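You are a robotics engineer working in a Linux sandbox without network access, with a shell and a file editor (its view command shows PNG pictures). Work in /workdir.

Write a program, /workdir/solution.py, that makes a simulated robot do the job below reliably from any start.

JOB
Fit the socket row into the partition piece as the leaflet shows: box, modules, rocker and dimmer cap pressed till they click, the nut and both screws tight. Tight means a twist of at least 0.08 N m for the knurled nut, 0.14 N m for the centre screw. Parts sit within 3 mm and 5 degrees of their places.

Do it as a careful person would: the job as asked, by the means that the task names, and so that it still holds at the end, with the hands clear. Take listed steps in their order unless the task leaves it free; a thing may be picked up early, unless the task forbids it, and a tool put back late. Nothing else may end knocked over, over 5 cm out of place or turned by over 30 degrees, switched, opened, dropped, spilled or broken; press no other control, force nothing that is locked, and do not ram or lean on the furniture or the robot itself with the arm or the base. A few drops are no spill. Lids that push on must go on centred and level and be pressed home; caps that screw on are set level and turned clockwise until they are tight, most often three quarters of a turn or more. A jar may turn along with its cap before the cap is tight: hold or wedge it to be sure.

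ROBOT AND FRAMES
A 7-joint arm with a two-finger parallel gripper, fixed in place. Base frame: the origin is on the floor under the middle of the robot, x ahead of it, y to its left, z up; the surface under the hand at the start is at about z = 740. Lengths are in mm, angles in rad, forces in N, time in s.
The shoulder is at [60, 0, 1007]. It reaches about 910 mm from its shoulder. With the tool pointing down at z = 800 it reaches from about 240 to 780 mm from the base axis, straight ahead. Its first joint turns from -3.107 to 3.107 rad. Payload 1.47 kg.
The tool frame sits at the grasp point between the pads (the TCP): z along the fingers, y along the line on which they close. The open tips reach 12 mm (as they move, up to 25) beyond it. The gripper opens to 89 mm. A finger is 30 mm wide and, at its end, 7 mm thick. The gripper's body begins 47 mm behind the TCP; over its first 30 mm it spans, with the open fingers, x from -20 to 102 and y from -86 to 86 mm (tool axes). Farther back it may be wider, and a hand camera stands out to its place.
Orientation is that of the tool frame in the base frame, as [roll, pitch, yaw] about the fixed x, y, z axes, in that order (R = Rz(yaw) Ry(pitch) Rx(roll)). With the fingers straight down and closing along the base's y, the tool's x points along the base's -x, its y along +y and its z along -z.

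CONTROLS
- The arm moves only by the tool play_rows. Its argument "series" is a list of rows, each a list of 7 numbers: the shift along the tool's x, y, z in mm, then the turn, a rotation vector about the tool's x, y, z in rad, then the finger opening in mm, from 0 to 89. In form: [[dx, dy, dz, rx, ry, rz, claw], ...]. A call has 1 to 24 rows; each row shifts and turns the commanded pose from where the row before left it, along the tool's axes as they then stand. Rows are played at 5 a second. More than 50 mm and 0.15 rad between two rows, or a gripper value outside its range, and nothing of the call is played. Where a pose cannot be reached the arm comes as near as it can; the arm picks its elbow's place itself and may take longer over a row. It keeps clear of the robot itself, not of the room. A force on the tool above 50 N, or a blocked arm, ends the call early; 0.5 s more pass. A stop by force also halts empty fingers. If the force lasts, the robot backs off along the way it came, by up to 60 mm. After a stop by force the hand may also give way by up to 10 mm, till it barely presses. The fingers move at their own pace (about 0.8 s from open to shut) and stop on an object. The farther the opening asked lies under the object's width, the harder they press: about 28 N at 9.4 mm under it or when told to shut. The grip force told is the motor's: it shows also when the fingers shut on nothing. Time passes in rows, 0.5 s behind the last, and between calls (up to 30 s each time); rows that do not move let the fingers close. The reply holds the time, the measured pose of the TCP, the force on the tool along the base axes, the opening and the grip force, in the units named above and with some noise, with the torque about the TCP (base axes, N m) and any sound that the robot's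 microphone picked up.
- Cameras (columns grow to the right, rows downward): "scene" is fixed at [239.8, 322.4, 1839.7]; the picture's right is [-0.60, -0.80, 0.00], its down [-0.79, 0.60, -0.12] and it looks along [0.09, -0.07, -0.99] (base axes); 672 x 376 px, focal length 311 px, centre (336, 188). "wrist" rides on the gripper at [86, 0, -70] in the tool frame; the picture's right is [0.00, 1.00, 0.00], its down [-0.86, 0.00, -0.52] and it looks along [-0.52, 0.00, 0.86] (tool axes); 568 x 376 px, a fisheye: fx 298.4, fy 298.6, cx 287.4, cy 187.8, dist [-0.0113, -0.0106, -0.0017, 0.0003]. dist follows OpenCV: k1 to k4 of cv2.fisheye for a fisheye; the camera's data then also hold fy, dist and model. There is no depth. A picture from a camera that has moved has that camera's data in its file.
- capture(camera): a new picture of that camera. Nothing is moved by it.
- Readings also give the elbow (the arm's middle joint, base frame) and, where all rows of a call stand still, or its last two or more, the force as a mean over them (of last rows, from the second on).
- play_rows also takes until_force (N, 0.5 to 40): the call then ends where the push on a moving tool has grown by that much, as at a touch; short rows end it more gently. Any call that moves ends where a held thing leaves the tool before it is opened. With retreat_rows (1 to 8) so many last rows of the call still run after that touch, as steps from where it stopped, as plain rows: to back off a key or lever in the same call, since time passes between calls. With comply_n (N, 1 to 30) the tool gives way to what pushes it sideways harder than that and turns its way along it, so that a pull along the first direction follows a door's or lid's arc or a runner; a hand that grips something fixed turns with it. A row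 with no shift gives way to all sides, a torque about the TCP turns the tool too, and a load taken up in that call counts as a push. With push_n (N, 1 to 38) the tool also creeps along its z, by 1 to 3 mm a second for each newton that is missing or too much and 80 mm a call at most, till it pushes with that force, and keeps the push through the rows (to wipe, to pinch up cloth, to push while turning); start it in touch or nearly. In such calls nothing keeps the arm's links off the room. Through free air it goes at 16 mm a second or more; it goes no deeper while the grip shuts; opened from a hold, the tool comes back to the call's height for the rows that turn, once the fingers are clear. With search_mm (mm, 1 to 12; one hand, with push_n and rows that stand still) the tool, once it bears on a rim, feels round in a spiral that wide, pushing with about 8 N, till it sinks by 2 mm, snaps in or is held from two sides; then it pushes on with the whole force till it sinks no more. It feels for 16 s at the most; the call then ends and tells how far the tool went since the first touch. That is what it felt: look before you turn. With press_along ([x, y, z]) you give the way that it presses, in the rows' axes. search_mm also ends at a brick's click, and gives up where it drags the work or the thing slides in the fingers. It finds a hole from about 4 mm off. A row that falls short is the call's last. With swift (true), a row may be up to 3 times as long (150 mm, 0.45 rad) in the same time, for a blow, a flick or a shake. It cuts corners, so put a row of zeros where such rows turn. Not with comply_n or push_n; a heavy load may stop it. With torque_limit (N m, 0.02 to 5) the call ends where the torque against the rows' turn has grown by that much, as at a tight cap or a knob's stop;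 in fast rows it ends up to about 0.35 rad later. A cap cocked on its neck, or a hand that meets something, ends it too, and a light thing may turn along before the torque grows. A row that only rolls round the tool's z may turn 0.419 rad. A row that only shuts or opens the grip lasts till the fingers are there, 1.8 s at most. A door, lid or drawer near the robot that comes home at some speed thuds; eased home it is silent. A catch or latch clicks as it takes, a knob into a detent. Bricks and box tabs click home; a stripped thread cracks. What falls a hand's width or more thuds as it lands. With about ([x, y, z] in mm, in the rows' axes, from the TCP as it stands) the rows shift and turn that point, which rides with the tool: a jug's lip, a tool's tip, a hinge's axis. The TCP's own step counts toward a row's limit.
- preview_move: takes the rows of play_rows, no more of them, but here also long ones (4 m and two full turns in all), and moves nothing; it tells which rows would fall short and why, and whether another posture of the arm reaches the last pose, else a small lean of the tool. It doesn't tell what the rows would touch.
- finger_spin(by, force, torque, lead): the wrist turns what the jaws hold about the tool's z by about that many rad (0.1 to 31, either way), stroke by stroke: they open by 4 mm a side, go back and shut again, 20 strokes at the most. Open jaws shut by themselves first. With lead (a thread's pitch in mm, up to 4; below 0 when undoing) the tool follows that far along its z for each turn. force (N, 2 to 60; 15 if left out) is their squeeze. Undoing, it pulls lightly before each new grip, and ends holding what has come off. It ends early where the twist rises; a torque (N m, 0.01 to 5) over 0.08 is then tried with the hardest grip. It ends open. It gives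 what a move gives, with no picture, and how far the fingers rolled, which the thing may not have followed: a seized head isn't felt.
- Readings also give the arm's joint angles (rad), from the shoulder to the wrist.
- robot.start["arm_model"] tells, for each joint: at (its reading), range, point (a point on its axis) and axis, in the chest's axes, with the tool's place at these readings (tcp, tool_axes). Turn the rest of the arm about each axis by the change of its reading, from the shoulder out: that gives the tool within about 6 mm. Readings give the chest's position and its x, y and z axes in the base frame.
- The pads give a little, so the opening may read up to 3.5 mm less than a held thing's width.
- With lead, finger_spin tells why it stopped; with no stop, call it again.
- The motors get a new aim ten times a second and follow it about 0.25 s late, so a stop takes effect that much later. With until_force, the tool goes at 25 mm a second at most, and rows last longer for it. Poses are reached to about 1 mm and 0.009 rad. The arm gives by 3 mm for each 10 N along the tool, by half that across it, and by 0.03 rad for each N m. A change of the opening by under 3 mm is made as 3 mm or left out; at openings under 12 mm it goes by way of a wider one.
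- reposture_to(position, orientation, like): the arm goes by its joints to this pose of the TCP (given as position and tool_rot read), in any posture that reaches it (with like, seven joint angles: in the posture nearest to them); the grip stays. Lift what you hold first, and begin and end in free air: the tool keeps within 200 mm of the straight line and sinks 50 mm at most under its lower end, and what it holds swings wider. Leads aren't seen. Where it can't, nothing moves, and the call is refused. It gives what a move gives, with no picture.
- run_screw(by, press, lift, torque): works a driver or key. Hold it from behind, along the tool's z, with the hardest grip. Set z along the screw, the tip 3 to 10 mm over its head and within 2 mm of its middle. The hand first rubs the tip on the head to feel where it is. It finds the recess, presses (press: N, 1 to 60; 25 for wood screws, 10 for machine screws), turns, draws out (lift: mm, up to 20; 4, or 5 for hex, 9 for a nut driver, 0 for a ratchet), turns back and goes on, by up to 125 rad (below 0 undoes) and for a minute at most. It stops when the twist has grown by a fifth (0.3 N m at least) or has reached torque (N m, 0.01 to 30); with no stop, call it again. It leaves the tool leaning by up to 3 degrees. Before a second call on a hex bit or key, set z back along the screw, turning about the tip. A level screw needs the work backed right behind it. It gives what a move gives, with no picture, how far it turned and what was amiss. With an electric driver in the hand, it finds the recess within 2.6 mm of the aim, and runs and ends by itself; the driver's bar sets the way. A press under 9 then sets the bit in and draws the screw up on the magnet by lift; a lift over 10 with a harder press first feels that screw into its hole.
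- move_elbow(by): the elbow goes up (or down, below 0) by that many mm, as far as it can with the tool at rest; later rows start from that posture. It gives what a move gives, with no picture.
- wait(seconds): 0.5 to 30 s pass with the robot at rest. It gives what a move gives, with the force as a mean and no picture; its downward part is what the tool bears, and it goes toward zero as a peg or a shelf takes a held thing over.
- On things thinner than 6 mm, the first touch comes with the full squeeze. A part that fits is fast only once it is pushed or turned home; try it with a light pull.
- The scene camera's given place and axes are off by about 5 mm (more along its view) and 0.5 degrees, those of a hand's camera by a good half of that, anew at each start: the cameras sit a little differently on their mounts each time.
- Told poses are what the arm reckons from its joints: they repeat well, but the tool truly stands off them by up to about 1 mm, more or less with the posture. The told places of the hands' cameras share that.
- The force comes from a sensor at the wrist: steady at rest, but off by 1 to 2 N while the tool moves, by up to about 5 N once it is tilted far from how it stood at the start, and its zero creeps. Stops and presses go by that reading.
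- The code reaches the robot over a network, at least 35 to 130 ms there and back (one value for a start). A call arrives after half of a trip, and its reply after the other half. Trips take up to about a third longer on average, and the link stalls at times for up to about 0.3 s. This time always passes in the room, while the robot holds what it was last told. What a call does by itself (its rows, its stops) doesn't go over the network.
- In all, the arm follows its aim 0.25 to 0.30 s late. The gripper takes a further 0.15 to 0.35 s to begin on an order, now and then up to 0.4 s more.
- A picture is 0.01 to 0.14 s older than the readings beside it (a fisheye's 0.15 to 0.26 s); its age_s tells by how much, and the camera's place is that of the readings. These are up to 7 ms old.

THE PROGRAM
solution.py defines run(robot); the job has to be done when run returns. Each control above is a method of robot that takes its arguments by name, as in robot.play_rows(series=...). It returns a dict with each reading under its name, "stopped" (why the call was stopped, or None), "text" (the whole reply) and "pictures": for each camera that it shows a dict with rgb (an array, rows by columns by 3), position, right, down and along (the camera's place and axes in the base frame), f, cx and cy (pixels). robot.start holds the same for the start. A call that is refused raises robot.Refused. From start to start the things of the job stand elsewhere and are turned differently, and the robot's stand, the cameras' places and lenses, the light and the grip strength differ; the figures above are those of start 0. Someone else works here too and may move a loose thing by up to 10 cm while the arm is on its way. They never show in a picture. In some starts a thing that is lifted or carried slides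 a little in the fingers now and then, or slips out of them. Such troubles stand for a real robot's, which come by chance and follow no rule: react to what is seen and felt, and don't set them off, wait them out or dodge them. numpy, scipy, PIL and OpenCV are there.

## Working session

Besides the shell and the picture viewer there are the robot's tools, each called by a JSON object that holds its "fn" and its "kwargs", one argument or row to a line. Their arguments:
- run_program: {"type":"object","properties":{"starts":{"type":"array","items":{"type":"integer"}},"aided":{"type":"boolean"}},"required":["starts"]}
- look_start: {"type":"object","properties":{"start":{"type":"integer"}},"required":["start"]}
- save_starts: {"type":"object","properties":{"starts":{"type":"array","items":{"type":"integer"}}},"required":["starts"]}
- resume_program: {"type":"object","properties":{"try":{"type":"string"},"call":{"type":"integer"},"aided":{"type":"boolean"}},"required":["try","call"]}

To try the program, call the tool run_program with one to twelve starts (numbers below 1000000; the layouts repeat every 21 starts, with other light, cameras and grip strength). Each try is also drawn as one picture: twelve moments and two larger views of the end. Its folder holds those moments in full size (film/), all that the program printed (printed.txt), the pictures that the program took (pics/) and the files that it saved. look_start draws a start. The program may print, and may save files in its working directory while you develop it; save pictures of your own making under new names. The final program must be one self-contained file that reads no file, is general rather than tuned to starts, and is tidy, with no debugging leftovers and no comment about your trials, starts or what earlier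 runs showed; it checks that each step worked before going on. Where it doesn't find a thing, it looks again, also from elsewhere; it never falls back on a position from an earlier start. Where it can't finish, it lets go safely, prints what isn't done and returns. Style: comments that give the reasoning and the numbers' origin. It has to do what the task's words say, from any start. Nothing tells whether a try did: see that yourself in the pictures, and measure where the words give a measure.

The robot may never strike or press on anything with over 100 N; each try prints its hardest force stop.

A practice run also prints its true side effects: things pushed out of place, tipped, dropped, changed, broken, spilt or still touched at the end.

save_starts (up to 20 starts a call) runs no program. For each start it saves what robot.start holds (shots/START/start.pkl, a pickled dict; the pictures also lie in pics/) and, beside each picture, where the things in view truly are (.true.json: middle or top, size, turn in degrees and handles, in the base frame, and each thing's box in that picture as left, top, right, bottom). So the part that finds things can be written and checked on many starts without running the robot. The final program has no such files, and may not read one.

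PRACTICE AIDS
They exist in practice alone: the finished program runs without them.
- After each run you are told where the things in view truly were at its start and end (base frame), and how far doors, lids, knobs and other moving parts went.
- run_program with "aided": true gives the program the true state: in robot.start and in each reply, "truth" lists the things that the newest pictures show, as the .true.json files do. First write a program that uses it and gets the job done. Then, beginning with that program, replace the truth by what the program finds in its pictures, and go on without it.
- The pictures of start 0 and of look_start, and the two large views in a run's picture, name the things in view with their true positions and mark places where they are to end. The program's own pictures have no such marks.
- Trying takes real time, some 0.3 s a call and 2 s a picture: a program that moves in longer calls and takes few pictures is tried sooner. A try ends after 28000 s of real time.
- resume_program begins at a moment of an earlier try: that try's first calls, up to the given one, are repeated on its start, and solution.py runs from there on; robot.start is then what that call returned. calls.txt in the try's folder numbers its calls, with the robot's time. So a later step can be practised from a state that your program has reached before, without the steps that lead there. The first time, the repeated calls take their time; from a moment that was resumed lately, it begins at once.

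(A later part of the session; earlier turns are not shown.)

```bash
cd /workdir; cat src/a_arm.py src/b_shapes.py
```

```text
import cv2
import numpy as np
from scipy.optimize import minimize
from scipy.spatial.transform import Rotation

UP = np.array([0., 0., 1.])
DEG = np.pi / 180


class Trouble(Exception):
    """A step did not work; whoever catches it tries again or gives up."""


# ---------------------------------------------------------------- poses (4 x 4 matrices, mm)

def pose(p=(0, 0, 0), turn=(0, 0, 0)):
    T = np.eye(4)
    T[:3, :3] = cv2.Rodrigues(np.asarray(turn, float))[0]
    T[:3, 3] = p
    return T


def flat(x, y, z, yaw=0.):
    return pose((x, y, z), (0, 0, yaw))


def inv(T):
    out = np.eye(4)
    out[:3, :3] = T[:3, :3].T
    out[:3, 3] = -T[:3, :3].T @ T[:3, 3]
    return out


def apply(T, points):
    return np.asarray(points, float) @ T[:3, :3].T + T[:3, 3]


def turn_of(T):
    return Rotation.from_matrix(T[:3, :3]).as_rotvec()


def yaw_of(T):
    return np.arctan2(T[1, 0], T[0, 0])


def lean_of(T):
    """Angle between a pose's z and the vertical, up or down."""
    return np.arccos(min(1., abs(T[2, 2])))


def raised(T, dz):
    return pose((0, 0, dz)) @ T


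def wrap(angle, period=2 * np.pi):
    return (angle + period / 2) % period - period / 2


def norm(v):
    return float(np.linalg.norm(v))


def between(A, B, share):
    T = A @ pose(turn=turn_of(inv(A) @ B) * share)
    T[:3, 3] = A[:3, 3] + (B[:3, 3] - A[:3, 3]) * share
    return T


# A level pose times DOWN is the tool pointing down, its camera on the pose's +x side.
DOWN = pose(turn=(np.pi, 0, 0))


def tip(opening):
    """How far the fingertips reach beyond the TCP: they swing on links of 55 mm, which
    stand straight at an opening of 19 mm (measured by touching the bench)."""
    return 25.3 - 55 + np.sqrt(55 ** 2 - (opening / 2 - 9.5) ** 2)


# ---------------------------------------------------------------- the arm

SPRING = 1.85     # N for each mm that the commanded pose lies under a tool that bears on something


class Chain:
    """The arm's kinematics, from the model that the robot tells at the start."""

    def __init__(self, start):
        model = start["arm_model"]
        chest = np.eye(4)
        chest[:3, :3] = np.array(start["chest axes"]).T
        chest[:3, 3] = start["chest position"]
        self.at, self.range = np.array(model["at"]), np.array(model["range"])
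        self.points = apply(chest, model["point"])
        self.axes = np.array(model["axis"]) @ chest[:3, :3].T
        self.axes /= np.linalg.norm(self.axes, axis=1)[:, None]
        self.tool = chest @ pose(model["tcp"], Rotation.from_matrix(np.array(model["tool_axes"]).T).as_rotvec())
        self.shoulder = self.points[0]

    def forward(self, q):
        """The tool's pose, and a point on each joint's axis and that axis."""
        R, t, points, axes = np.eye(3), np.zeros(3), [], []
        for point, axis, angle in zip(self.points, self.axes, q - self.at):
            points.append(R @ point + t)
            axes.append(R @ axis)
            R = R @ cv2.Rodrigues(axis * angle)[0]
            t = points[-1] - R @ point
        T = np.eye(4)
        T[:3, :3], T[:3, 3] = R, t
        return T @ self.tool, np.array(points), np.array(axes)

    def polar(self, T):
        x, y = T[:2, 3] - self.shoulder[:2]
        return np.hypot(x, y), np.arctan2(y, x)

    def solve(self, T, near=None):
        """Joints for a pose with the elbow on top (third joint at 0), or None. Margins are
        kept to the joints' ends and to the stretched arm, where it would follow badly."""
        bearing = self.polar(T)[1]
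        heading = np.arctan2(T[0, 1], -T[1, 1])
        q = np.array([bearing, 0.3, 0, 1.6, 0, 1.2, wrap(bearing - heading)] if near is None else near, float)
        q[2] = 0
        free = [0, 1, 3, 4, 5, 6]
        for _ in range(30):
            now, points, axes = self.forward(q)
            error = np.r_[(T[:3, 3] - now[:3, 3]) / 300, now[:3, :3] @ turn_of(inv(now) @ T)]
            if np.abs(error).max() < 1e-3:
                q[6] = wrap(q[6])
                inside = np.all((q > self.range[:, 0] + 0.12) & (q < self.range[:, 1] - 0.12))
                return q if inside and q[3] > 0.72 else None
            J = np.c_[np.cross(axes, now[:3, 3] - points) / 300, axes].T[:, free]
            step = J.T @ np.linalg.solve(J @ J.T + 1e-3 * np.eye(6), error)
            q[free] += step * min(1, 0.5 / np.abs(step).max())
        return None


class Arm:
    """Turns poses into rows. Rows count from the commanded pose, so that one is tracked."""

    def __init__(self, robot):
        self.robot, self.chain = robot, Chain(robot.start)
        self.reply, self.heard = robot.start, ""
        self.aim, self.opening = self.pose, 89.

    @property
    def pose(self):
        return pose(self.reply["position"], Rotation.from_euler("xyz", self.reply["tool_rot"]).as_rotvec())

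    @property
    def joints(self):
        return np.array(self.reply["joint angles"])

    @property
    def width(self):
        return self.reply["width"]

    @property
    def force(self):
        return np.array(self.reply["contact_force"])

    def call(self, control, **arguments):
        try:
            self.reply = getattr(self.robot, control)(**arguments)
        except self.robot.Refused as refusal:
            raise Trouble(f"{control} was refused: {refusal}")
        self.heard += self.reply["text"]
        trace(self, control, arguments)
        if "left the tool" in (self.reply["stopped"] or ""):
            self.resync()
            raise Trouble("a thing slipped out of the fingers")
        return self.reply["stopped"]

    def resync(self):
        """After a stop the commanded pose is where the tool got to. Its turn is kept unless
        that changed, since the readings' turn is coarser than the tracked one."""
        turned = norm(turn_of(inv(self.aim) @ self.pose)) > 0.03
        self.aim = self.pose if turned else pose(self.reply["position"], turn_of(self.aim))

    def play(self, poses, still=0, **options):
        """Go through the poses, then stand for some rows. Gives the reason of a stop, if any."""
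        poses = list(poses)
        poses += [poses[-1] if poses else self.aim] * still
        for first in range(0, len(poses), 24):
            rows = []
            for T in poses[first:first + 24]:
                step = inv(self.aim) @ T
                rows.append([float(v) for v in (*step[:3, 3], *turn_of(step), self.opening)])
                self.aim = T
            stopped = self.call("play_rows", series=rows, **options)
            if "out of reach" in self.reply["text"]:
                self.resync()
                raise Trouble("the arm fell short of a pose")
            if stopped or (norm(self.force) < 3 and norm(self.aim[:3, 3] - self.reply["position"]) > 2.5):
                self.resync()
            if stopped:
                return stopped
        return None

    def line(self, T, step=40., still=0, **options):
        move = inv(self.aim) @ T
        count = int(max(1, np.ceil(norm(move[:3, 3]) / step), np.ceil(norm(turn_of(move)) / 0.13)))
        return self.play([between(self.aim, T, (i + 1) / count) for i in range(count)], still, **options)

    def lift(self, by, step=40., **options):
        return self.line(raised(self.aim, by), step, **options)

    def shift(self, by, step=40., **options):
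        return self.line(pose(by) @ self.aim, step, **options)

    def press(self, most, until=None, rest=0.):
        """Push straight down with up to most N, in steps, till a word is heard. The arm is a
        spring of 1.85 N/mm that would push the tool outward by half as much, so the aim is
        drawn inward and follows the sideways force. Gives whether the word came."""
        bearing = self.chain.polar(self.aim)[1]
        inward = -0.13 * np.array([np.cos(bearing), np.sin(bearing)])
        self.heard = ""
        for _ in range(12):
            push = self.force[2] - rest
            if push > most - 1.5 or (until and until in self.heard):
                break
            depth = min(5, (most - push) / 2)
            if self.shift((*(inward * depth * (push > 3) + 0.12 * self.force[:2]), -depth), step=3, still=1):
                break
        self.deepest = self.pose
        self.relax(rest)
        return bool(until) and until in self.heard

    def push(self, force, rows, rest, **options):
        """Let the robot itself keep up a downward push. It does not tell how deep it leaves the
        commanded pose, so that is reckoned from the load."""
        self.play([], still=rows, push_n=force, press_along=[float(v) for v in -self.aim[2, :3]], **options)
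        self.aim = pose(self.pose[:3, 3] - (self.force[2] - rest) / SPRING * UP, turn_of(self.aim))

    def relax(self, rest=0.):
        """Take the aim back to where the tool stands, so that it bears on nothing."""
        for _ in range(3):
            if abs(self.force[2] - rest) < 3 and norm(self.force[:2]) < 3:
                break
            self.shift(np.array(self.reply["position"]) - self.aim[:3, 3] + 0.1 * (self.force - rest * UP), step=8, still=1)

    def grip(self, opening):
        self.opening = float(np.clip(opening, 0, 89))
        return self.play([], still=3)

    def swing(self, T, joints):
        """Go to a pose by the joints, which also brings the elbow back on top."""
        self.call("reposture_to", position=[float(v) for v in T[:3, 3]], like=[float(v) for v in joints],
                  orientation=[float(v) for v in Rotation.from_matrix(T[:3, :3]).as_euler("xyz")])
        self.aim = T
        if self.reply["stopped"]:
            self.resync()
            raise Trouble("the arm was stopped on its way")


# ---------------------------------------------------------------- shapes
# Sizes were measured in close pictures. A part's frame has its origin under its middle and
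# its x along the row. An edge sample is: point, tangent, and the depth of the face under the
# edge, given below 0 where the edge is rounded and shows only as an outline.

def stroke(a, b, count, drop=0.):
    a, b = np.array(a, float), np.array(b, float)
    share = 0.06 + 0.88 * (np.arange(count)[:, None] + 0.5) / count
    return np.c_[a + (b - a) * share, np.tile((b - a) / norm(b - a), (count, 1)), np.full(count, drop)]


def rectangle(length, width, z, x=0., y=0., drop=0., pitch=3.):
    corners = [(x + i * length / 2, y + j * width / 2, z) for i, j in ((-1, -1), (1, -1), (1, 1), (-1, 1))]
    return np.vstack([stroke(corners[i], corners[(i + 1) % 4], max(2, int((length, width)[i % 2] / pitch)), drop)
                      for i in range(4)])


def circle(diameter, z, x=0., y=0., drop=0.):
    a = np.linspace(0, 2 * np.pi, max(10, int(diameter * 1.3)), endpoint=False)
    return np.c_[x + diameter / 2 * np.cos(a), y + diameter / 2 * np.sin(a), 0 * a + z,
                 -np.sin(a), np.cos(a), 0 * a, 0 * a + drop]


def apply_edges(T, edges):
    return np.c_[apply(T, edges[:, :3]), edges[:, 3:6] @ T[:3, :3].T, edges[:, 6]]


def block(length, width, low, high, x=0., y=0.):
    """A solid is the matrix that takes the cube from -1 to 1 to it, so poses move it."""
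    return pose((x, y, (low + high) / 2)) @ np.diag([length / 2, width / 2, (high - low) / 2, 1])


def beam(a, b, half):
    """A solid round the line from a to b."""
    solid = pose((a + b) / 2, Rotation.align_vectors([b - a], [UP])[0].as_rotvec())
    return solid @ np.diag([half, half, norm(b - a) / 2 + half / 2, 1])


def clearance(A, B, enough=40.):
    """The least gap between two sets of solids, by separating axes; below 0 they overlap."""
    apart = A[:, None, :3, 3] - B[None, :, :3, 3]
    size = [np.linalg.norm(S[:, :3, :3], axis=(1, 2)) for S in (A, B)]
    i, j = np.nonzero(np.linalg.norm(apart, axis=2) < size[0][:, None] + size[1] + enough)
    if not len(i):
        return enough
    a, b = A[i, :3, :3].swapaxes(1, 2), B[j, :3, :3].swapaxes(1, 2)
    axes = np.concatenate([a, b, np.cross(a[:, :, None], b[:, None]).reshape(-1, 9, 3)], 1)
    axes /= np.linalg.norm(axes, axis=2, keepdims=True) + 1e-9
    spans = np.abs(axes @ np.concatenate([a, b], 1).swapaxes(1, 2)).sum(2)
    gaps = np.abs((axes * apart[i, j, None]).sum(2)) - spans
    return min(enough, np.where(spans > 1e-3, gaps, -1e3).max(1).min())


def lowest(solids):
    return (solids[:, 2, 3] - np.abs(solids[:, 2, :3]).sum(1)).min()


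def hidden(eye, points, solids, grow=0.):
    """Which points have a solid between them and the eye."""
    if not len(solids):
        return np.zeros(len(points), bool)
    half = np.linalg.norm(solids[:, :3, :3], axis=1)[:, None]
    axes = solids[:, :3, :3] / half
    start = (eye - solids[:, None, :3, 3]) @ axes
    ray = (points - eye) @ axes + 1e-9
    a, b = (-half - grow - start) / ray, (half + grow - start) / ray
    enter, leave = np.minimum(a, b).max(2), np.maximum(a, b).min(2)
    return ((enter < leave) & (leave > 0) & (enter < 1)).any(0)


class Shape:
    def __init__(self, edges, solids):
        self.edges, self.solids = np.vstack(edges), np.array(solids)
        self.height = (self.solids[:, 2, 3] + np.abs(self.solids[:, 2, :3]).sum(1)).max()


PITCH = 71.                                  # from one place of the row to the next
PLACES = (np.arange(4) - 1.5) * PITCH
BOARD = 62.5                                 # the partition's top over the bench
SLOT = (282., 68.2)                          # its opening
PLATE, BLOCK_TOP, BLOCK = 28., 38., 46.      # a module's plate, and the block that stands on it
RIM = 45.                                    # the box's rim over its bottom
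FRAME_TOP, LEDGE = 12., 7.                   # the frame's face, and the ledge that bears the covers
COVER, COVER_FLOOR = 55., 9.                 # a cover's side, and the floor that bears its screw
LEANING = pose(turn=(57 * DEG, 0, 0))        # the leaflet's slope
BIT = 6.                                     # the driver's tip over the bench when it is in its block
HEAD, SHANK, SCREW = 9., 10.5, 15.           # a screw: width of the head, length under it and in all
# A screw's frame is that of one lying on head and tip, with the head over the origin and the
# tip toward -x. This is where its tip then is, with z up its axis.
SCREW_TIP = pose((0, 0, 4.8), (0, 76.5 * DEG, 0)) @ pose((0, 0, -12.5))


def module(*marks, extra=()):
    return Shape([rectangle(70, 70, PLATE), rectangle(BLOCK, BLOCK, PLATE), rectangle(42, 42, BLOCK_TOP, drop=-10),
                  rectangle(5, 5, PLATE, y=30), rectangle(5, 5, PLATE, y=-30), *marks],
                 [block(70, 70, PLATE - 1.5, PLATE), block(BLOCK, BLOCK, 0, PLATE + 6), block(42, 42, PLATE, BLOCK_TOP), *extra])


SHAPES = {
    "partition": Shape(
        [rectangle(340, 150, BOARD, drop=12, pitch=6), rectangle(*SLOT, BOARD, drop=12, pitch=6)]
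        + [circle(7.3, BOARD, x, y) for x in (-150, 0, 150) for y in (-60, 60)],
        [block(340, 41, BOARD - 12.5, BOARD, y=s * 54.6) for s in (-1, 1)]
        + [block(29, 150, BOARD - 12.5, BOARD, x=s * 155.5) for s in (-1, 1)]
        + [block(340, 34, 0, BOARD - 12.5, y=s * 57) for s in (-1, 1)]),
    "box": Shape(
        [rectangle(286.6, 73.2, RIM, pitch=4), rectangle(276.4, 62.8, RIM, pitch=4)]
        + [circle(20, 3, x) for x in PLACES],
        [block(286, 5, 0, RIM, y=s * 34) for s in (-1, 1)] + [block(5, 73, 0, RIM, x=s * 140.7) for s in (-1, 1)]
        + [block(280, 66, 0, 2)] + [block(2, 64, 0, RIM - 3, x=x) for x in (-PITCH, 0, PITCH)]
        + [block(7, 7, 0, RIM + 1, x, s * 30) for x in PLACES for s in (-1, 1)]),
    "power module": module(rectangle(5, 5, BLOCK_TOP), circle(6, BLOCK_TOP, 9.5), circle(6, BLOCK_TOP, -9.5)),
    "data module": module(rectangle(5, 5, BLOCK_TOP), rectangle(12, 12, BLOCK_TOP, 14),
                          rectangle(12, 12, BLOCK_TOP, -14)),
    "switch module": module(rectangle(14, 24, BLOCK_TOP)),
    "dimmer module": module(extra=[block(10, 10, BLOCK_TOP, 60)]),
    "frame": Shape(
        [rectangle(292.4, 79.4, FRAME_TOP, drop=-12, pitch=4)] + [rectangle(47, 47, LEDGE, x, pitch=4) for x in PLACES]
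        + [rectangle(56, 56, FRAME_TOP, x, drop=5, pitch=4) for x in PLACES],
        [block(294, 12.5, 0, FRAME_TOP, y=s * 34.25) for s in (-1, 1)]
        + [block(15, 81, 0, FRAME_TOP, x=x) for x in (-PITCH, 0, PITCH)]
        + [block(12.5, 81, 0, FRAME_TOP, x=s * 140.75) for s in (-1, 1)]),
    "socket cover": Shape(
        [rectangle(COVER, COVER, 15, drop=15), circle(38.1, 15, drop=6), circle(5.3, COVER_FLOOR),
         circle(5, COVER_FLOOR, 9.5), circle(5, COVER_FLOOR, -9.5)],
        [block(COVER, COVER, 0, COVER_FLOOR)] + [block(COVER, 8, 0, 15, y=s * 23.5) for s in (-1, 1)]
        + [block(8, COVER, 0, 15, x=s * 23.5) for s in (-1, 1)]),
    "data cover": Shape(
        [rectangle(16.8, 53.8, 14, s * 18.3, drop=5) for s in (-1, 1)]
        + [rectangle(12, 12, 14, s * 18, pitch=2) for s in (-1, 1)] + [circle(5.3, COVER_FLOOR)],
        [block(COVER, COVER, 0, COVER_FLOOR)] + [block(17.5, COVER, 0, 14, s * 18.75) for s in (-1, 1)]),
    "rocker": Shape([rectangle(52.8, 53.1, 12.8, drop=13)], [block(COVER, COVER, 0, 14)]),
    "dimmer cover": Shape([rectangle(COVER, COVER, 9, drop=9), circle(10.6, 9)], [block(COVER, COVER, 0, 9)]),
    "nut": Shape([circle(21, 9, drop=9), circle(12, 9)], [block(21, 21, 0, 9)]),
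    "screw": Shape([circle(HEAD, 0)], [SCREW_TIP @ block(4.5, 4.5, 0, SHANK), SCREW_TIP @ block(HEAD, HEAD, SHANK, SCREW)]),
    # The leaflet leans back from its front edge, which is its origin; the slab stands for its prop too.
    "leaflet": Shape([apply_edges(LEANING, rectangle(420, 316, 0, y=158, pitch=8))],
                     [LEANING @ block(420, 316, -60, 0, y=158), block(420, 90, 0, 160, y=150)]),
    # The driver as it stands in its block: the cross on its top and the black pads on two sides.
    "driver": Shape(
        [rectangle(12, 2.7, 225.6, pitch=1.5), rectangle(2.7, 12, 225.6, pitch=1.5)]
        + [apply_edges(pose((0, s * 21.5, 163.7), (np.pi / 2, 0, 0)), rectangle(25.9, 64, 0, pitch=2)) for s in (-1, 1)],
        [block(42, 42, 120, 225.6), block(26, 26, 92, 120), block(6, 6, BIT, 92)]),
    "tool block": Shape([rectangle(70, 105, 70)], [block(70, 105, 0, 70)]),
    "cap": Shape([circle(35, 22, drop=22), circle(27, 22)], [block(36, 36, 0, 22)]),
}


def fingers(opening):
    """The fingers in the tool's frame. Their outline was felt against an edge: 7 mm thick at
    the tip, 14 up to 40 mm from it, then widening to the knuckle."""
    end = tip(opening)
    steps = (7, 0, 10), (14, 10, 40), (19, 40, 46), (26, 46, 52), (43, 52, 75)
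    return np.array([block(30, thick, end - far, end - near, y=side * (opening + thick) / 2)
                     for side in (-1, 1) for thick, near, far in steps])


def hand_body(opening):
    """The gripper's body, its camera and the wrist's last link, as the task gives them."""
    return np.array([block(40, opening + 84, -77, -47), block(82, 50, -110, -47, x=61), block(90, 100, -250, -77)])
```

```bash
cd /workdir; cat src/c_vision.py src/d_screw.py src/e_bench.py
```

```text
# ---------------------------------------------------------------- pictures

class View:
    """A picture and its camera. mount is the error of the told camera pose, in its own axes."""

    def __init__(self, picture, tool=None, opening=0.):
        self.data, self.tool, self.opening = picture, tool, opening
        self.rgb = cv2.GaussianBlur(picture["rgb"].astype(np.float32), (0, 0), 0.6)
        axes = np.array([picture["right"], picture["down"], picture["along"]]).T
        self.told = self.camera = pose(picture["position"], Rotation.from_matrix(axes).as_rotvec())
        self.fingers = [] if tool is None else tool @ fingers(opening)

    def mounted(self, mount):
        self.camera = self.told @ mount
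        return self

    @property
    def eye(self):
        return self.camera[:3, 3]

    def project(self, points):
        data = self.data
        x, y, z = np.moveaxis((points - self.eye) @ self.camera[:3, :3], -1, 0)
        if "dist" in data:
            radius = np.hypot(x, y) + 1e-9
            angle = np.arctan2(radius, z)
            scale = angle * np.polyval([*data["dist"][::-1], 1], angle ** 2) / radius
        else:
            scale = 1 / np.maximum(z, 1e-3)
        return np.stack([data["f"] * scale * x + data["cx"], data.get("fy", data["f"]) * scale * y + data["cy"]], -1)

    def ground(self, pixels, height):
        """The points at that height which these pixels show."""
        data = self.data
        xy = (np.asarray(pixels, float) - (data["cx"], data["cy"])) / (data["f"], data.get("fy", data["f"]))
        radius = np.linalg.norm(xy, axis=-1, keepdims=True) + 1e-9
        angle = radius if "dist" in data else np.arctan(radius)
        for _ in range(5 * ("dist" in data)):
            angle = radius / np.polyval([*data["dist"][::-1], 1], angle ** 2)
        ray = np.concatenate([xy / radius * np.sin(angle), np.cos(angle)], -1) @ self.camera[:3, :3].T
        return self.eye + ray * (height - self.eye[2]) / np.minimum(ray[..., 2:], -1e-3)

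    def inside(self, pixels):
        """Within the picture, and within the fisheye's round field, which ends at 315 px."""
        height, width = self.rgb.shape[:2]
        u, v = pixels[..., 0], pixels[..., 1]
        good = (u > 4) & (u < width - 5) & (v > 4) & (v < height - 5)
        if "dist" in self.data:
            good &= (np.hypot(u - self.data["cx"], v - self.data["cy"]) < 305) & (v < height - 16)
        return good

    def sample(self, pixels, image=None):
        pixels = pixels.astype(np.float32)
        return cv2.remap(self.rgb if image is None else image, pixels[..., 0], pixels[..., 1], cv2.INTER_CUBIC)

    def sees(self, points, blockers=()):
        return (self.inside(self.project(points)) & ~hidden(self.eye, points, self.fingers, 1.5)
                & ~hidden(self.eye, points, blockers, 0.5))

    def edges(self, shape, T, reach, blockers):
        """Look for the shape's edges within reach pixels of where pose T puts them. Gives the
        samples that should show, the edge's pixel and normal at each, and which were found."""
        points = apply(T, shape.edges[:, :3])
        pixels = self.project(points)
        along = self.project(points + shape.edges[:, 3:6] @ T[:3, :3].T) - pixels
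        along /= np.linalg.norm(along, axis=1)[:, None] + 1e-9
        normal = along[:, ::-1] * [1, -1]
        shown = self.sees(points, blockers) & ~hidden(self.eye, points, T @ shape.solids, -0.4)
        # A side face seen almost edge-on puts a second edge right next to the one sought.
        drop = shape.edges[:, 6]
        side = ((self.project(points - np.abs(drop[:, None]) * T[:3, 2]) - pixels) * normal).sum(1)
        shown &= np.where(drop < 0, side < -2, (side < 0.4) | (side > 3.5))
        if not shown.any():
            return shown, pixels[shown], normal[shown], shown[shown]
        pixels, along, normal = pixels[shown], along[shown], normal[shown]
        offsets = np.arange(-reach - 0.75, reach + 0.76, 0.25)
        line = pixels[:, None] + offsets[:, None] * normal[:, None]
        profile = sum(self.sample(line + k * along[:, None]) for k in (-1, 0, 1)) / 3
        slope = np.linalg.norm(profile[:, 4:] - profile[:, :-4], axis=2)
        before, here, after, offsets = slope[:, :-2], slope[:, 1:-1], slope[:, 2:], offsets[3:-3]
        # Of the peaks the nearest fairly strong one is taken, so strength counts by its root.
        merit = ((here >= before) & (here > after)) * np.sqrt(here) * np.exp(-0.5 * (offsets / reach) ** 2)
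        best = np.arange(len(pixels)), merit.argmax(1)
        a, b, c = before[best], here[best], after[best]
        offset = offsets[best[1]] + 0.125 * np.clip((a - c) / np.minimum(a - 2 * b + c, -1e-6), -1, 1)
        return shown, pixels + offset[:, None] * normal, normal, (merit[best] > 0) & (b > 4)


def settle(residuals, x, spread, pixel):
    """Robust least squares: residuals in pixels, x drawn toward 0 as far as spread says."""
    for _ in range(4):
        r = residuals(x)
        J = np.stack([(residuals(x + step) - r) / 1e-3 for step in np.diag(spread * 1e-3)], 1)
        # Neighbouring samples share their errors, so four of them count as one.
        weight = 0.25 / (pixel ** 2 + r ** 2)
        x = x - spread * np.linalg.solve(J.T @ (J * weight[:, None]) + np.eye(len(x)), J.T @ (weight * r) + x / spread)
    return x


# How far a pose may be from its guess: x, y, z in mm and turns about them in rad.
LYING = np.array([15, 15, 0.7, 0.002, 0.002, 0.3])
LOOSE = np.array([4, 4, 4, 0.08, 0.08, 0.08])
# Between the pads, in the tool's frame: as it was gripped, and after it has slid.
GRIPPED = np.array([1.5, 1.5, 0.4, 0.003, 0.005, 0.008])
SLID = np.array([2, 1, 3, 0.005, 0.05, 0.008])
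MOUNT = np.array([2.5, 2.5, 5, 0.005, 0.005, 0.005])


class Fit:
    """The pose that lays a shape's edges on those of the pictures. With mount (the guess and
    its spread) the camera's mount is fitted along with it. share is the part of the edges that
    should show and were found within a pixel."""

    def __init__(self, shape, guess, views, spread=LYING, reach=6., blockers=(), mount=None, about=None):
        about = guess @ pose((0, 0, shape.height)) if about is None else about

        def place(x):
            if mount:
                self.mount = mount[0] @ pose(x[6:9], x[9:])
                for view in views:
                    view.mounted(self.mount)
            return about @ pose(x[:3], x[3:6]) @ inv(about) @ guess

        def residuals(x):
            points = apply(place(x), shape.edges[:, :3])
            return np.concatenate([((view.project(points[shown][found]) - pixels[found]) * normal[found]).sum(1)
                                   for view, (shown, pixels, normal, found) in zip(views, seen)])

        spread = np.r_[spread, mount[1]] if mount else spread
        x = np.zeros(len(spread))
        for reach in (reach, max(2., reach * 0.7), max(2., reach * 0.45), 2., 1.5):
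            seen = [view.edges(shape, place(x), reach, blockers) for view in views]
            x = settle(residuals, x, spread, reach / 5)
        r = np.abs(residuals(x))
        self.pose, self.count = place(x), sum(shown.sum() for shown, *_ in seen)
        self.share = (r < 0.8).sum() / max(self.count, 1)
        self.miss = np.median(r) if len(r) else 9.
        trace_fit(self, shape, views, seen)

    def good(self, share=0.6):
        return self.count >= 20 and self.share >= share


def brassness(rgb):
    """Brass gives back far less blue than the wood does, in light and shade alike."""
    return np.log((rgb[..., 0] + rgb[..., 1] + 12) / (2 * np.maximum(rgb[..., 2], 0) + 12))


class ScrewFit:
    """A screw is too small and shiny for edges, so its outline is laid over its colour."""

    PARTS = [apply(SCREW_TIP, np.vstack([circle(width, z)[:, :3] for width, z in rings]))
             for rings in (((3.2, 0), (4.5, 0.8), (4.5, SHANK)), ((HEAD, SHANK), (HEAD, 14), (6.3, SCREW)))]

    def __init__(self, guess, view):
        self.view, self.pose, self.share = view, guess, 0.
        middle = apply(guess, (-4, 0, 3))
        if not view.sees(middle[None])[0]:
            return
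        self.scale = view.data["f"] / norm(middle - view.eye)
        self.half = int(14 * self.scale) + 3
        self.centre = np.round(view.project(middle))
        window = brassness(cv2.getRectSubPix(view.rgb, (2 * self.half + 1,) * 2, tuple(self.centre)))
        window = np.maximum(window - np.median(window), 0)
        self.contrast = np.sort(window.ravel())[-int(35 * self.scale ** 2):].mean()
        self.seen = np.clip(window / (0.6 * self.contrast + 1e-3), 0, 1)
        # The search starts on the colour's centre of mass, in every heading.
        weight = self.seen ** 3 + 1e-9
        pixel = np.array([(weight * index).sum() for index in np.indices(weight.shape)[::-1]]) / weight.sum()
        middle = view.ground(self.centre + pixel - self.half, middle[2])

        def place(x):
            return flat(middle[0] + x[0], middle[1] + x[1], guess[2, 3], x[2] / 8) @ pose((3, 0, 0))

        def mismatch(x):
            return -self.overlap(place(x))

        starts = [np.array([0, 0, 8 * yaw * DEG]) for yaw in range(0, 360, 15)]
        start = min(starts, key=mismatch)
        found = [minimize(mismatch, x, method="Nelder-Mead",
                          options=dict(initial_simplex=np.vstack([x, x + np.eye(3)]), xatol=0.03, fatol=1e-3))
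                 for x in (start, start + (0, 0, 8 * np.pi))]
        best = min(found, key=lambda result: result.fun)
        self.pose, self.share = place(best.x), -best.fun
        say('   screw fit', self.pose[:3, 3], yaw_of(self.pose) / DEG, [round(-r.fun, 3) for r in found], self.contrast)

    def overlap(self, T):
        size = 2 * self.half + 1
        canvas = np.zeros((4 * size, 4 * size), np.uint8)
        for part in self.PARTS:
            corners = (self.view.project(apply(T, part)) - self.centre + self.half + 0.375) * 64
            cv2.fillConvexPoly(canvas, cv2.convexHull(corners.astype(np.int32)), 255, shift=4)
        drawn = cv2.GaussianBlur(cv2.resize(canvas, (size, size), interpolation=cv2.INTER_AREA) / 255, (0, 0), 0.8)
        return 2 * (drawn * self.seen).sum() / ((drawn ** 2).sum() + (self.seen ** 2).sum() + 1e-6)

    def good(self):
        return self.share > 0.75 and self.contrast > 0.2


# ---------------------------------------------------------------- the bench

def kind_of(name):
    return "screw" if "screw" in name else name


def shape_of(name):
    return SHAPES[kind_of(name)]


class Bench:
    """Knows where the things are, and moves and looks without hitting them."""

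    def __init__(self, robot):
        self.robot, self.arm = robot, Arm(robot)
        self.chain = self.arm.chain
        self.mount = np.eye(4)
        self.level = 740.                    # the task's figure, until the partition is touched
        self.at = {}                         # name: pose, of all that is not in the hand
        self.held, self.in_hand = None, None

    def solids(self, *but):
        found = [T @ shape_of(name).solids for name, T in self.at.items() if name not in but]
        return np.concatenate(found) if found else np.zeros((0, 4, 4))

    def carried(self, T):
        return T @ self.in_hand @ shape_of(self.held).solids if self.held else np.zeros((0, 4, 4))

    def links(self, q):
        """The forearm and the wrist, which are about 100 mm thick."""
        _, points, _ = self.chain.forward(q)
        return np.array([beam(points[3], points[4], 50), beam(points[4], points[6], 45)])

    def room(self, q, solids):
        """How far the arm, the hand and its load are from everything at these joints."""
        T, width = self.chain.forward(q)[0], self.arm.width
        moving = np.concatenate([T @ fingers(width), T @ hand_body(width), self.carried(T), self.links(q)])
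        return min(clearance(moving, solids), lowest(moving) - self.level)

    def aloft(self, q):
        """Joints for the tool pulled in and up, over everything, with the same bearing and roll."""
        bearing = self.chain.polar(self.chain.forward(q)[0])[1]
        x, y = self.chain.shoulder[:2] + 400 * np.array([np.cos(bearing), np.sin(bearing)])
        high = self.chain.solve(flat(x, y, self.level + 380 + 130 * (self.held == "driver"), bearing) @ DOWN)
        return np.r_[high[:6], q[6]]

    def travel(self, T):
        """Go to a pose in free air, by way of higher ones if the direct way is too tight."""
        start, goal, solids = self.arm.joints, self.chain.solve(T), self.solids()
        if goal is None:
            raise Trouble("a pose is out of reach")
        ends = min(self.room(start, solids), self.room(goal, solids))

        def room(way):
            return min(self.room(a + (b - a) * share, solids) for a, b in zip(way, way[1:])
                       for share in np.linspace(0, 1, 3 + int(np.abs(b - a).max() / 0.1)))

        for way in ([start, goal], [start, self.aloft(goal), goal], [start, self.aloft(start), goal],
                    [start, self.aloft(start), self.aloft(goal), goal]):
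            if room(way) >= min(25, 0.8 * ends):
                break
        for q in way[1:-1]:
            self.arm.swing(self.chain.forward(q)[0], q)
        self.arm.swing(T, goal)

    def snap(self):
        """A wrist picture. It may be 0.26 s old and the arm 0.3 s late, so stand first."""
        self.arm.play([], still=1)
        reply = self.robot.capture(camera="wrist")
        view = View(reply["pictures"]["wrist"], self.arm.pose, self.arm.width).mounted(self.mount)
        keep(view, self.held, reply.get("truth"))
        return view

    def blockers(self, view, *but):
        return np.concatenate([self.solids(*but), self.carried(view.tool)])

    def refit(self, name, view, spread=LYING, reach=8.):
        """Correct a thing's place from a picture. False if it is not where it was."""
        if kind_of(name) == "screw":
            fit = ScrewFit(self.at[name], view)
        else:
            fit = Fit(shape_of(name), self.at[name], [view], spread, reach, self.blockers(view, name))
        if fit.good():
            self.at[name] = fit.pose
        return fit.good()

    def calibrate(self):
        """The told camera pose is off by some mm. Pictures of the partition from four rolls of
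        the wrist show by how much, but for the height, which a light touch gives."""
        arm, views, centre = self.arm, [], self.at["partition"]
        bearing = self.chain.polar(centre)[1]
        for roll in (-130, -45, 45, 130):
            self.travel(flat(*centre[:2, 3], self.level + 195, bearing + roll * DEG) @ DOWN)
            views.append(self.snap())
        spread = np.array([15, 15, 5, 0.003, 0.003, 0.1])
        fit = Fit(SHAPES["partition"], centre, views, spread, 14., mount=(np.eye(4), MOUNT))
        over = flat(*fit.pose[:2, 3], self.level + BOARD + tip(20), yaw_of(fit.pose)) @ flat(0, -55, 0, np.pi / 2) @ DOWN
        self.travel(raised(over, 60))
        arm.grip(20)
        arm.line(raised(over, 12), until_force=3)
        if not arm.line(raised(over, -12), step=1.5, until_force=3):
            raise Trouble("the partition was not felt where it was seen")
        self.level = arm.pose[2, 3] - tip(20) - BOARD
        arm.lift(60)
        spread[2] = 0.05
        fit = Fit(SHAPES["partition"], flat(*fit.pose[:2, 3], self.level, yaw_of(fit.pose)), views, spread, 6.,
                  mount=(fit.mount, MOUNT))
        if not fit.good(0.7):
            raise Trouble("the partition does not fit its pictures")
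        self.mount, self.at["partition"] = fit.mount, flat(*fit.pose[:2, 3], self.level, yaw_of(fit.pose))
        say("mount", self.mount[:3, 3], turn_of(self.mount) / DEG, self.level, fit.share, turn_of(fit.pose) / DEG)
```

```bash
cd /workdir; cat src/f_hand.py src/h_job.py
```

```text
# ---------------------------------------------------------------- taking and putting

class Grip:
    """A way to hold a part: the camera's heading in the part's frame, the width between the
    pads, and how high over the part's foot the fingertips end. fits: it can be fitted so."""

    def __init__(self, heading, width, low, fits=True, x=0., tilt=0.):
        self.heading, self.width, self.low, self.fits, self.x, self.tilt = heading * DEG, width, low, fits, x, tilt * DEG

    def tool(self, tilt=0., slide=0.):
        """The tool in the part's frame. A tilt about the closing line keeps the pads flat on
        the part and brings the wrist nearer; then the pads' low corner is set on the middle."""
        tilt += self.tilt
        ends = pose((slide + 22 * np.sin(tilt), 0, self.low + 15 * abs(np.sin(tilt))), (0, -tilt, 0))
        return flat(self.x, 0, 0, self.heading) @ ends @ DOWN @ pose((0, 0, -tip(self.width)))


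def square(width, low, across_fits=True):
    return [Grip(heading, width, low, heading % 180 == 90 or across_fits) for heading in (0, 90, 180, 270)]


def round_about(width, low):
    return [Grip(heading, width, low) for heading in range(0, 360, 15)]


GRIPS = {
    # The box hangs level from its middle divider; outside it the fingers would meet the board.
    "box": [Grip(heading, 2, 20) for heading in (90, 270)],
    # Across the row the fingers would land on the box's pins.
    **{name: square(BLOCK, PLATE + 1.5, False) for name in SHAPES if "module" in name},
    "frame": [Grip(heading, 81, 3) for heading in (0, 180)] + [Grip(heading, 24, 1.5, False) for heading in (90, 270)],
    "socket cover": square(COVER, 7), "data cover": square(COVER, 7), "rocker": square(COVER, 7),
    "dimmer cover": square(COVER, 5.5), "nut": round_about(21, 2.5), "cap": round_about(36, 8),
    # The head goes in the pads' corner, so that the shank stands clear of the fingers' side.
    "screw": [Grip(0, HEAD, 1, x=11.5), Grip(180, HEAD, 1, False), Grip(0, HEAD, 1, False)],
    # The driver often stands too far out for an upright hand. From the side the camera also sees its pad.
    "driver": [Grip(270, 42, 172, tilt=tilt) for tilt in (-30, -35, -40)]}

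HOVER = 90.       # the tool looks from this far over a grip; the fingertips then clear the partition


class Hand(Bench):

    def reachable(self, T, *rises):
        q = self.chain.solve(T)
        return q is not None and all(self.chain.solve(raised(T, rise), q) is not None for rise in rises)

    def play_left(self, T, opening, width, solids):
        """The least gap round the hand while it comes down on a grip and shuts."""
        hand = np.concatenate([T @ pose((0, 0, tip(width) - tip(opening))) @ fingers(opening), T @ hand_body(opening)])
        return min(clearance(raised(hand, rise), solids, 6.) for rise in (0, 8, 20, 40, 65))

    def plan_grip(self, name):
        """The cheapest grip with room for the hand: grip, tool in the part's frame, opening, and
        whether the part can be fitted from it."""
        solids, options = self.solids(name), []
        for grip in GRIPS[kind_of(name)]:
            for tilt in np.array([0, 12, 24, 36, 48, -12, -24]) * DEG:
                for slide in (0, 8, -8):
                    fits = grip.fits and tilt == 0 and slide == 0
                    options.append((10 * (not fits) + 10 * abs(tilt) + abs(slide) / 4, grip, grip.tool(tilt, slide), fits))
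        best, least = None, 1e3
        for cost, grip, tool, fits in sorted(options, key=lambda option: option[0]):
            T = self.at[name] @ tool
            if cost >= least or not self.reachable(T, HOVER):
                continue
            for margin in (8, 5, 3):
                opening = min(89, grip.width + 2 * margin)
                gap = min(self.play_left(T, opening, grip.width, solids), margin - 1.5)
                total = cost + 4 / max(gap, 1e-3) + 0.1 * abs(self.chain.solve(T)[6])
                if gap > 0.5 and total < least:
                    best, least = (grip, tool, opening, fits), total
        if best is None:
            raise Trouble(f"there is no room to grip the {name}")
        return best

    def take(self, name):
        """Pick a part up. Gives whether it can be fitted from this grip."""
        arm = self.arm
        for _ in range(8):
            grip, tool, opening, fits = self.plan_grip(name)
            hover = raised(self.at[name] @ tool, HOVER)
            arm.grip(89)
            self.travel(hover)
            if not self.refit(name, self.snap()):
                self.find_again(name)
                continue
            T = self.at[name] @ tool
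            if norm(T[:2, 3] - hover[:2, 3]) > 4 or norm(turn_of(inv(T) @ hover)) > 0.06:
                continue
            arm.grip(opening)
            arm.line(raised(T, HOVER - 15))
            if arm.line(T, step=6, until_force=6):
                arm.line(hover)
                continue
            arm.grip(0)
            # The pads give, so the opening reads up to 3.5 mm less than the width.
            if -4.5 < arm.width - grip.width < 2.5:
                # The pads centre and square the part; along them it stays as it lay.
                off = inv(arm.pose) @ T
                self.held, self.in_hand = name, pose(off[:3, 3] * (1, 0, 1), turn_of(off) * (0, 1, 0)) @ inv(tool)
                del self.at[name]
                if not arm.line(hover, step=25) and self.still_held(self.snap()):
                    return fits
                self.lost()
            arm.grip(opening)
            arm.line(hover)
        raise Trouble(f"the {name} could not be picked up")

    def still_held(self, view):
        """Measure how the part sits in the fingers."""
        if kind_of(self.held) == "screw":
            return True
        shape, guess, pads = shape_of(self.held), view.tool @ self.in_hand, view.tool @ pose((0, 0, 18))
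        fit = Fit(shape, guess, [view], GRIPPED, 4., about=pads)
        for slid in (2, 6, 10, 14):
            if not fit.good(0.8):
                other = Fit(shape, raised(guess, -slid), [view], SLID, 6., about=pads)
                fit = other if other.share > fit.share + 0.08 else fit
        if fit.good(0.5):
            self.in_hand = inv(view.tool) @ fit.pose
            say('in hand', self.in_hand[:3, 3], turn_of(self.in_hand @ DOWN) / DEG)
        return fit.good(0.5)

    def lost(self):
        T = self.arm.pose @ self.in_hand
        self.at[self.held], self.held = flat(*T[:2, 3], self.level, yaw_of(T)), None

    def let_go(self, margin=5.):
        self.at[self.held], self.held = self.arm.pose @ self.in_hand, None
        self.arm.grip(max(self.arm.width + 3 + 2 * margin, 16))

    def free_spot(self):
        """The tool's pose for setting the held part down where it is easy to grip again."""
        name, solids, shape = self.held, self.solids(), shape_of(self.held)
        spots = [flat(x, y, 0, yaw * DEG) for x in range(-360, 361, 20) for y in range(-170, 171, 20)
                 for yaw in range(0, 360, 45)]
        spots = [self.at["partition"] @ spot for spot in spots]
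        spots.sort(key=lambda spot: abs(self.chain.polar(spot)[0] - 420))
        for wanted in (25, 14, 6):
            for spot in spots:
                T = spot @ inv(self.in_hand)
                if clearance(spot @ shape.solids, solids) < wanted or not self.reachable(T, HOVER):
                    continue
                after = [(spot @ grip.tool(), grip.width) for grip in GRIPS[kind_of(name)] if grip.fits]
                if abs(self.chain.solve(T)[6]) < 2 and self.play_left(T, self.arm.width + 16, self.arm.width, solids) > 5 \
                        and any(self.reachable(G, HOVER) and self.play_left(G, min(89, width + 16), width, solids) > 5
                                for G, width in after):
                    return T
        raise Trouble(f"there is no free place for the {name}")

    def set_down(self):
        T = self.free_spot()
        self.travel(raised(T, HOVER))
        self.arm.line(raised(T, 12), until_force=8)
        self.arm.line(raised(T, -4), step=2, until_force=3)
        name = self.held
        self.let_go()
        self.at[name] = flat(*self.at[name][:2, 3], self.level, yaw_of(self.at[name]))
        self.arm.lift(HOVER)

    def fetch(self, name):
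        """Get a part into the hand the way it is fitted, by way of a free spot if need be."""
        for _ in range(3):
            if self.take(name):
                return
            self.set_down()
        raise Trouble(f"the {name} cannot be gripped the way it is fitted")

    def find_again(self, name):
        raise Trouble(f"the {name} is not found")


# ---------------------------------------------------------------- the job

class Seat:
    """Where a part ends: place in the row and height of its foot over the bench. Coming down it
    can first touch at entry over that; under inside it is past every rim and can be pressed."""

    def __init__(self, x, z, entry, inside, clicks=False):
        self.pose, self.entry, self.inside, self.clicks = pose((x, 0, z)), entry, inside, clicks


SEATS = {
    "box": Seat(0, 18, 47, 12, True),
    "power module": Seat(PLACES[0], 38, 30, 2.6, True), "data module": Seat(PLACES[1], 38, 30, 2.6, True),
    "switch module": Seat(PLACES[2], 38, 30, 2.6, True), "dimmer module": Seat(PLACES[3], 38, 30, 2.6, True),
    "frame": Seat(0, 63, 37, 1.7),
    "socket cover": Seat(PLACES[0], 70, 8, 2), "data cover": Seat(PLACES[1], 70, 8, 2),
    "rocker": Seat(PLACES[2], 70, 10, 3.5, True), "dimmer cover": Seat(PLACES[3], 70, 30, 2),
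    "nut": Seat(PLACES[3], 79, 21, 12), "cap": Seat(PLACES[3], 80, 20, 10, True)}

FLOOR = 70 + COVER_FLOOR          # where a screw enters its cover, over the bench
STANDING = FLOOR + 7.6            # the top of a screw that stands on its thread


class Job(Hand):

    def where(self):
        """The held part's pose in the partition's frame."""
        return inv(self.at["partition"]) @ self.arm.pose @ self.in_hand

    def easiest(self, targets, *rises):
        """Of poses for the held part, the one with room for the arm and its joints far from their ends."""
        solids = self.solids()

        def merit(target):
            T = self.at["partition"] @ target @ inv(self.in_hand)
            if not self.reachable(T, *rises):
                return -np.inf
            q = self.chain.solve(T)
            return min(0, clearance(self.links(q), solids) - 10) - abs(q[6]) - abs(q[3] - 1.8)

        return max(targets, key=merit)

    def line_up(self, target, rise):
        """Hover over a target and give the tool's pose for it. Part and partition are measured
        in one picture, so the errors of arm and camera drop out."""
        partition = self.at["partition"]
        self.travel(raised(partition @ target @ inv(self.in_hand), rise))
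        view = self.snap()
        if not self.still_held(view):
            raise Trouble(f"the {self.held} has shifted in the fingers")
        fit = Fit(SHAPES["partition"], partition, [view], np.array([1, 1, 0.05, 0.001, 0.001, 0.005]), 4.,
                  self.blockers(view, "partition"))
        return (fit.pose if fit.good() else partition) @ target @ inv(self.in_hand)

    def lower(self, T, entry, inside, reach=4):
        """Bring the tool down toward T, feeling round wherever the part lands on a rim."""
        arm = self.arm
        arm.line(raised(T, entry + 4), until_force=8)
        self.rest = arm.force[2]
        for _ in range(3):
            arm.line(raised(T, -3), step=2, until_force=5)
            landed = arm.pose[2, 3] - T[2, 3]
            say('landed', landed, self.where()[:3, 3])
            if landed < inside:
                return True
            arm.push(10, 2, self.rest, search_mm=reach)
            found = arm.pose[2, 3] - T[2, 3]
            say('searched', found, self.where()[:3, 3])
            arm.relax(self.rest)
            if found < inside:
                return True
            if landed - found > 1.5:
                T = pose((*(arm.pose - T)[:2, 3], 0)) @ T
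            arm.lift(1.5)
        return False

    def set_in(self, name):
        """Fetch a part and lower it into its seat."""
        seat = SEATS[name]
        self.fetch(name)
        turns = range(0, 360, 15 if name in ("nut", "cap") else 180)
        target = self.easiest([seat.pose @ flat(0, 0, 0, turn * DEG) for turn in turns], -3, seat.entry + 45)
        for _ in range(3):
            T = self.line_up(target, seat.entry + 45)
            if self.lower(T, seat.entry, seat.inside):
                if self.still_held(self.snap()) and self.where()[2, 3] - target[2, 3] < seat.inside + 0.5:
                    return target
            self.arm.line(raised(T, seat.entry + 45), step=10)
        raise Trouble(f"the {name} does not go into its place")

    def leave(self, name, target):
        """Let go of a fitted part and see that it stays."""
        self.let_go(3)
        self.arm.lift(HOVER)
        self.arm.grip(89)
        self.at[name] = self.at["partition"] @ target
        view = self.snap()
        fit = Fit(shape_of(name), self.at[name], [view], np.array([1, 1, 1, 0.01, 0.01, 0.02]), 5., self.blockers(view, name))
        R = inv(self.at['partition']) @ fit.pose; say(name, 'in partition', R[:3, 3], turn_of(R) / DEG, fit.share)

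    def fit_part(self, name):
        target = self.set_in(name)
        if SEATS[name].clicks:
            # Push fits take up to 45 N; at 50 N the robot stops by itself.
            ok = self.arm.press(47, "snap", self.rest)
            say('pressed', ok, self.where()[:3, 3])
        self.leave(name, target)

    def fit_nut(self, name):
        arm = self.arm
        target = self.set_in(name)
        for _ in range(4):
            arm.call("finger_spin", by=12, force=15, torque=0.14, lead=1.)
            arm.resync()
            say('spun', self.where()[:3, 3])
            if arm.reply["stopped"]:
                break
        self.leave(name, target)

    def stand_screw(self, name, x):
        """The hand is pitched nearly level so that the screw hangs upright. Pointing along the
        row, the fingers lie in the data cover's channel and can set it 6 mm deep."""
        arm = self.arm
        self.fetch(name)
        T = self.at["partition"] @ pose((x, 0, FLOOR - 6)) @ inv(SCREW_TIP) @ inv(self.in_hand)
        self.travel(raised(T, 55))
        # Under the cover's 3 mm floor comes the module's hole; only in that does it stay upright.
        if not self.lower(T, 8, 1.7, reach=3):
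            raise Trouble("the screw does not go into its hole")
        self.let_go(3)
        del self.at[name]
        arm.lift(50)

    def drive_screw(self, x):
        arm = self.arm
        target = self.easiest([flat(x, 0, STANDING - BIT, turn * DEG) for turn in range(0, 360, 30)], -10, 30)
        T = self.line_up(target, 30)
        for aside in [(0, 0)] + [(r * np.cos(a), r * np.sin(a)) for r in (2, 3.6) for a in np.arange(6) * np.pi / 3 + r]:
            aim = pose((*aside, 0)) @ T
            arm.line(raised(aim, 5), step=5, until_force=4, still=1)
            # The arm's aim is coarse in angle, which counts at the end of the long driver.
            aim = pose((*((aim - arm.pose) @ self.in_hand)[:2, 3], 0)) @ aim
            rest = arm.force[2]
            arm.line(raised(aim, -6), step=1, until_force=3)
            touch = self.where()[2, 3] - target[2, 3]
            say('bit touch', aside, self.where()[:3, 3], touch)
            # In the recess the tip stands 2.5 mm under the head's top, beside the head over 5 mm.
            if -4.5 < touch < -1.1:
                arm.heard = ""
                for _ in range(5):
                    arm.push(13, 8, rest)
                    if "click" in arm.heard:
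                        break
                twist = arm.reply["moment"][2]
                say('driven', twist, self.where()[:3, 3], 'click' in arm.heard)
                arm.relax(rest)
                self.unwind()
                if twist > 0.25:
                    arm.lift(30, step=3, until_force=8)
                    return
            arm.lift(8, step=3)
        raise Trouble("the bit finds no recess")

    def unwind(self):
        """The clutch leaves the bit wedged in the screw; the hand gives way to the twist."""
        arm = self.arm
        for _ in range(3):
            twist = arm.reply["moment"][2]
            if abs(twist) < 0.1:
                break
            axis = (arm.aim @ self.in_hand)[:3, 3]
            arm.line(pose(axis, (0, 0, 0.09 * twist)) @ pose(-axis) @ arm.aim, still=2)

    def put_driver_back(self, home):
        arm = self.arm
        self.travel(raised(home @ inv(self.in_hand), HOVER))
        self.still_held(self.snap())
        T = home @ inv(self.in_hand)
        for aside in [(0, 0)] + [(3 * np.cos(a), 3 * np.sin(a)) for a in np.arange(6) * np.pi / 3]:
            aim = pose((*aside, 0)) @ T
            arm.line(raised(aim, 72), until_force=4)
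            arm.line(raised(aim, -3), step=4, until_force=4)
            say('driver down', arm.pose[2, 3] - T[2, 3])
            if arm.pose[2, 3] - T[2, 3] < 6:
                self.let_go(8)
                arm.lift(HOVER)
                return
        raise Trouble("the driver does not go into its block")
```

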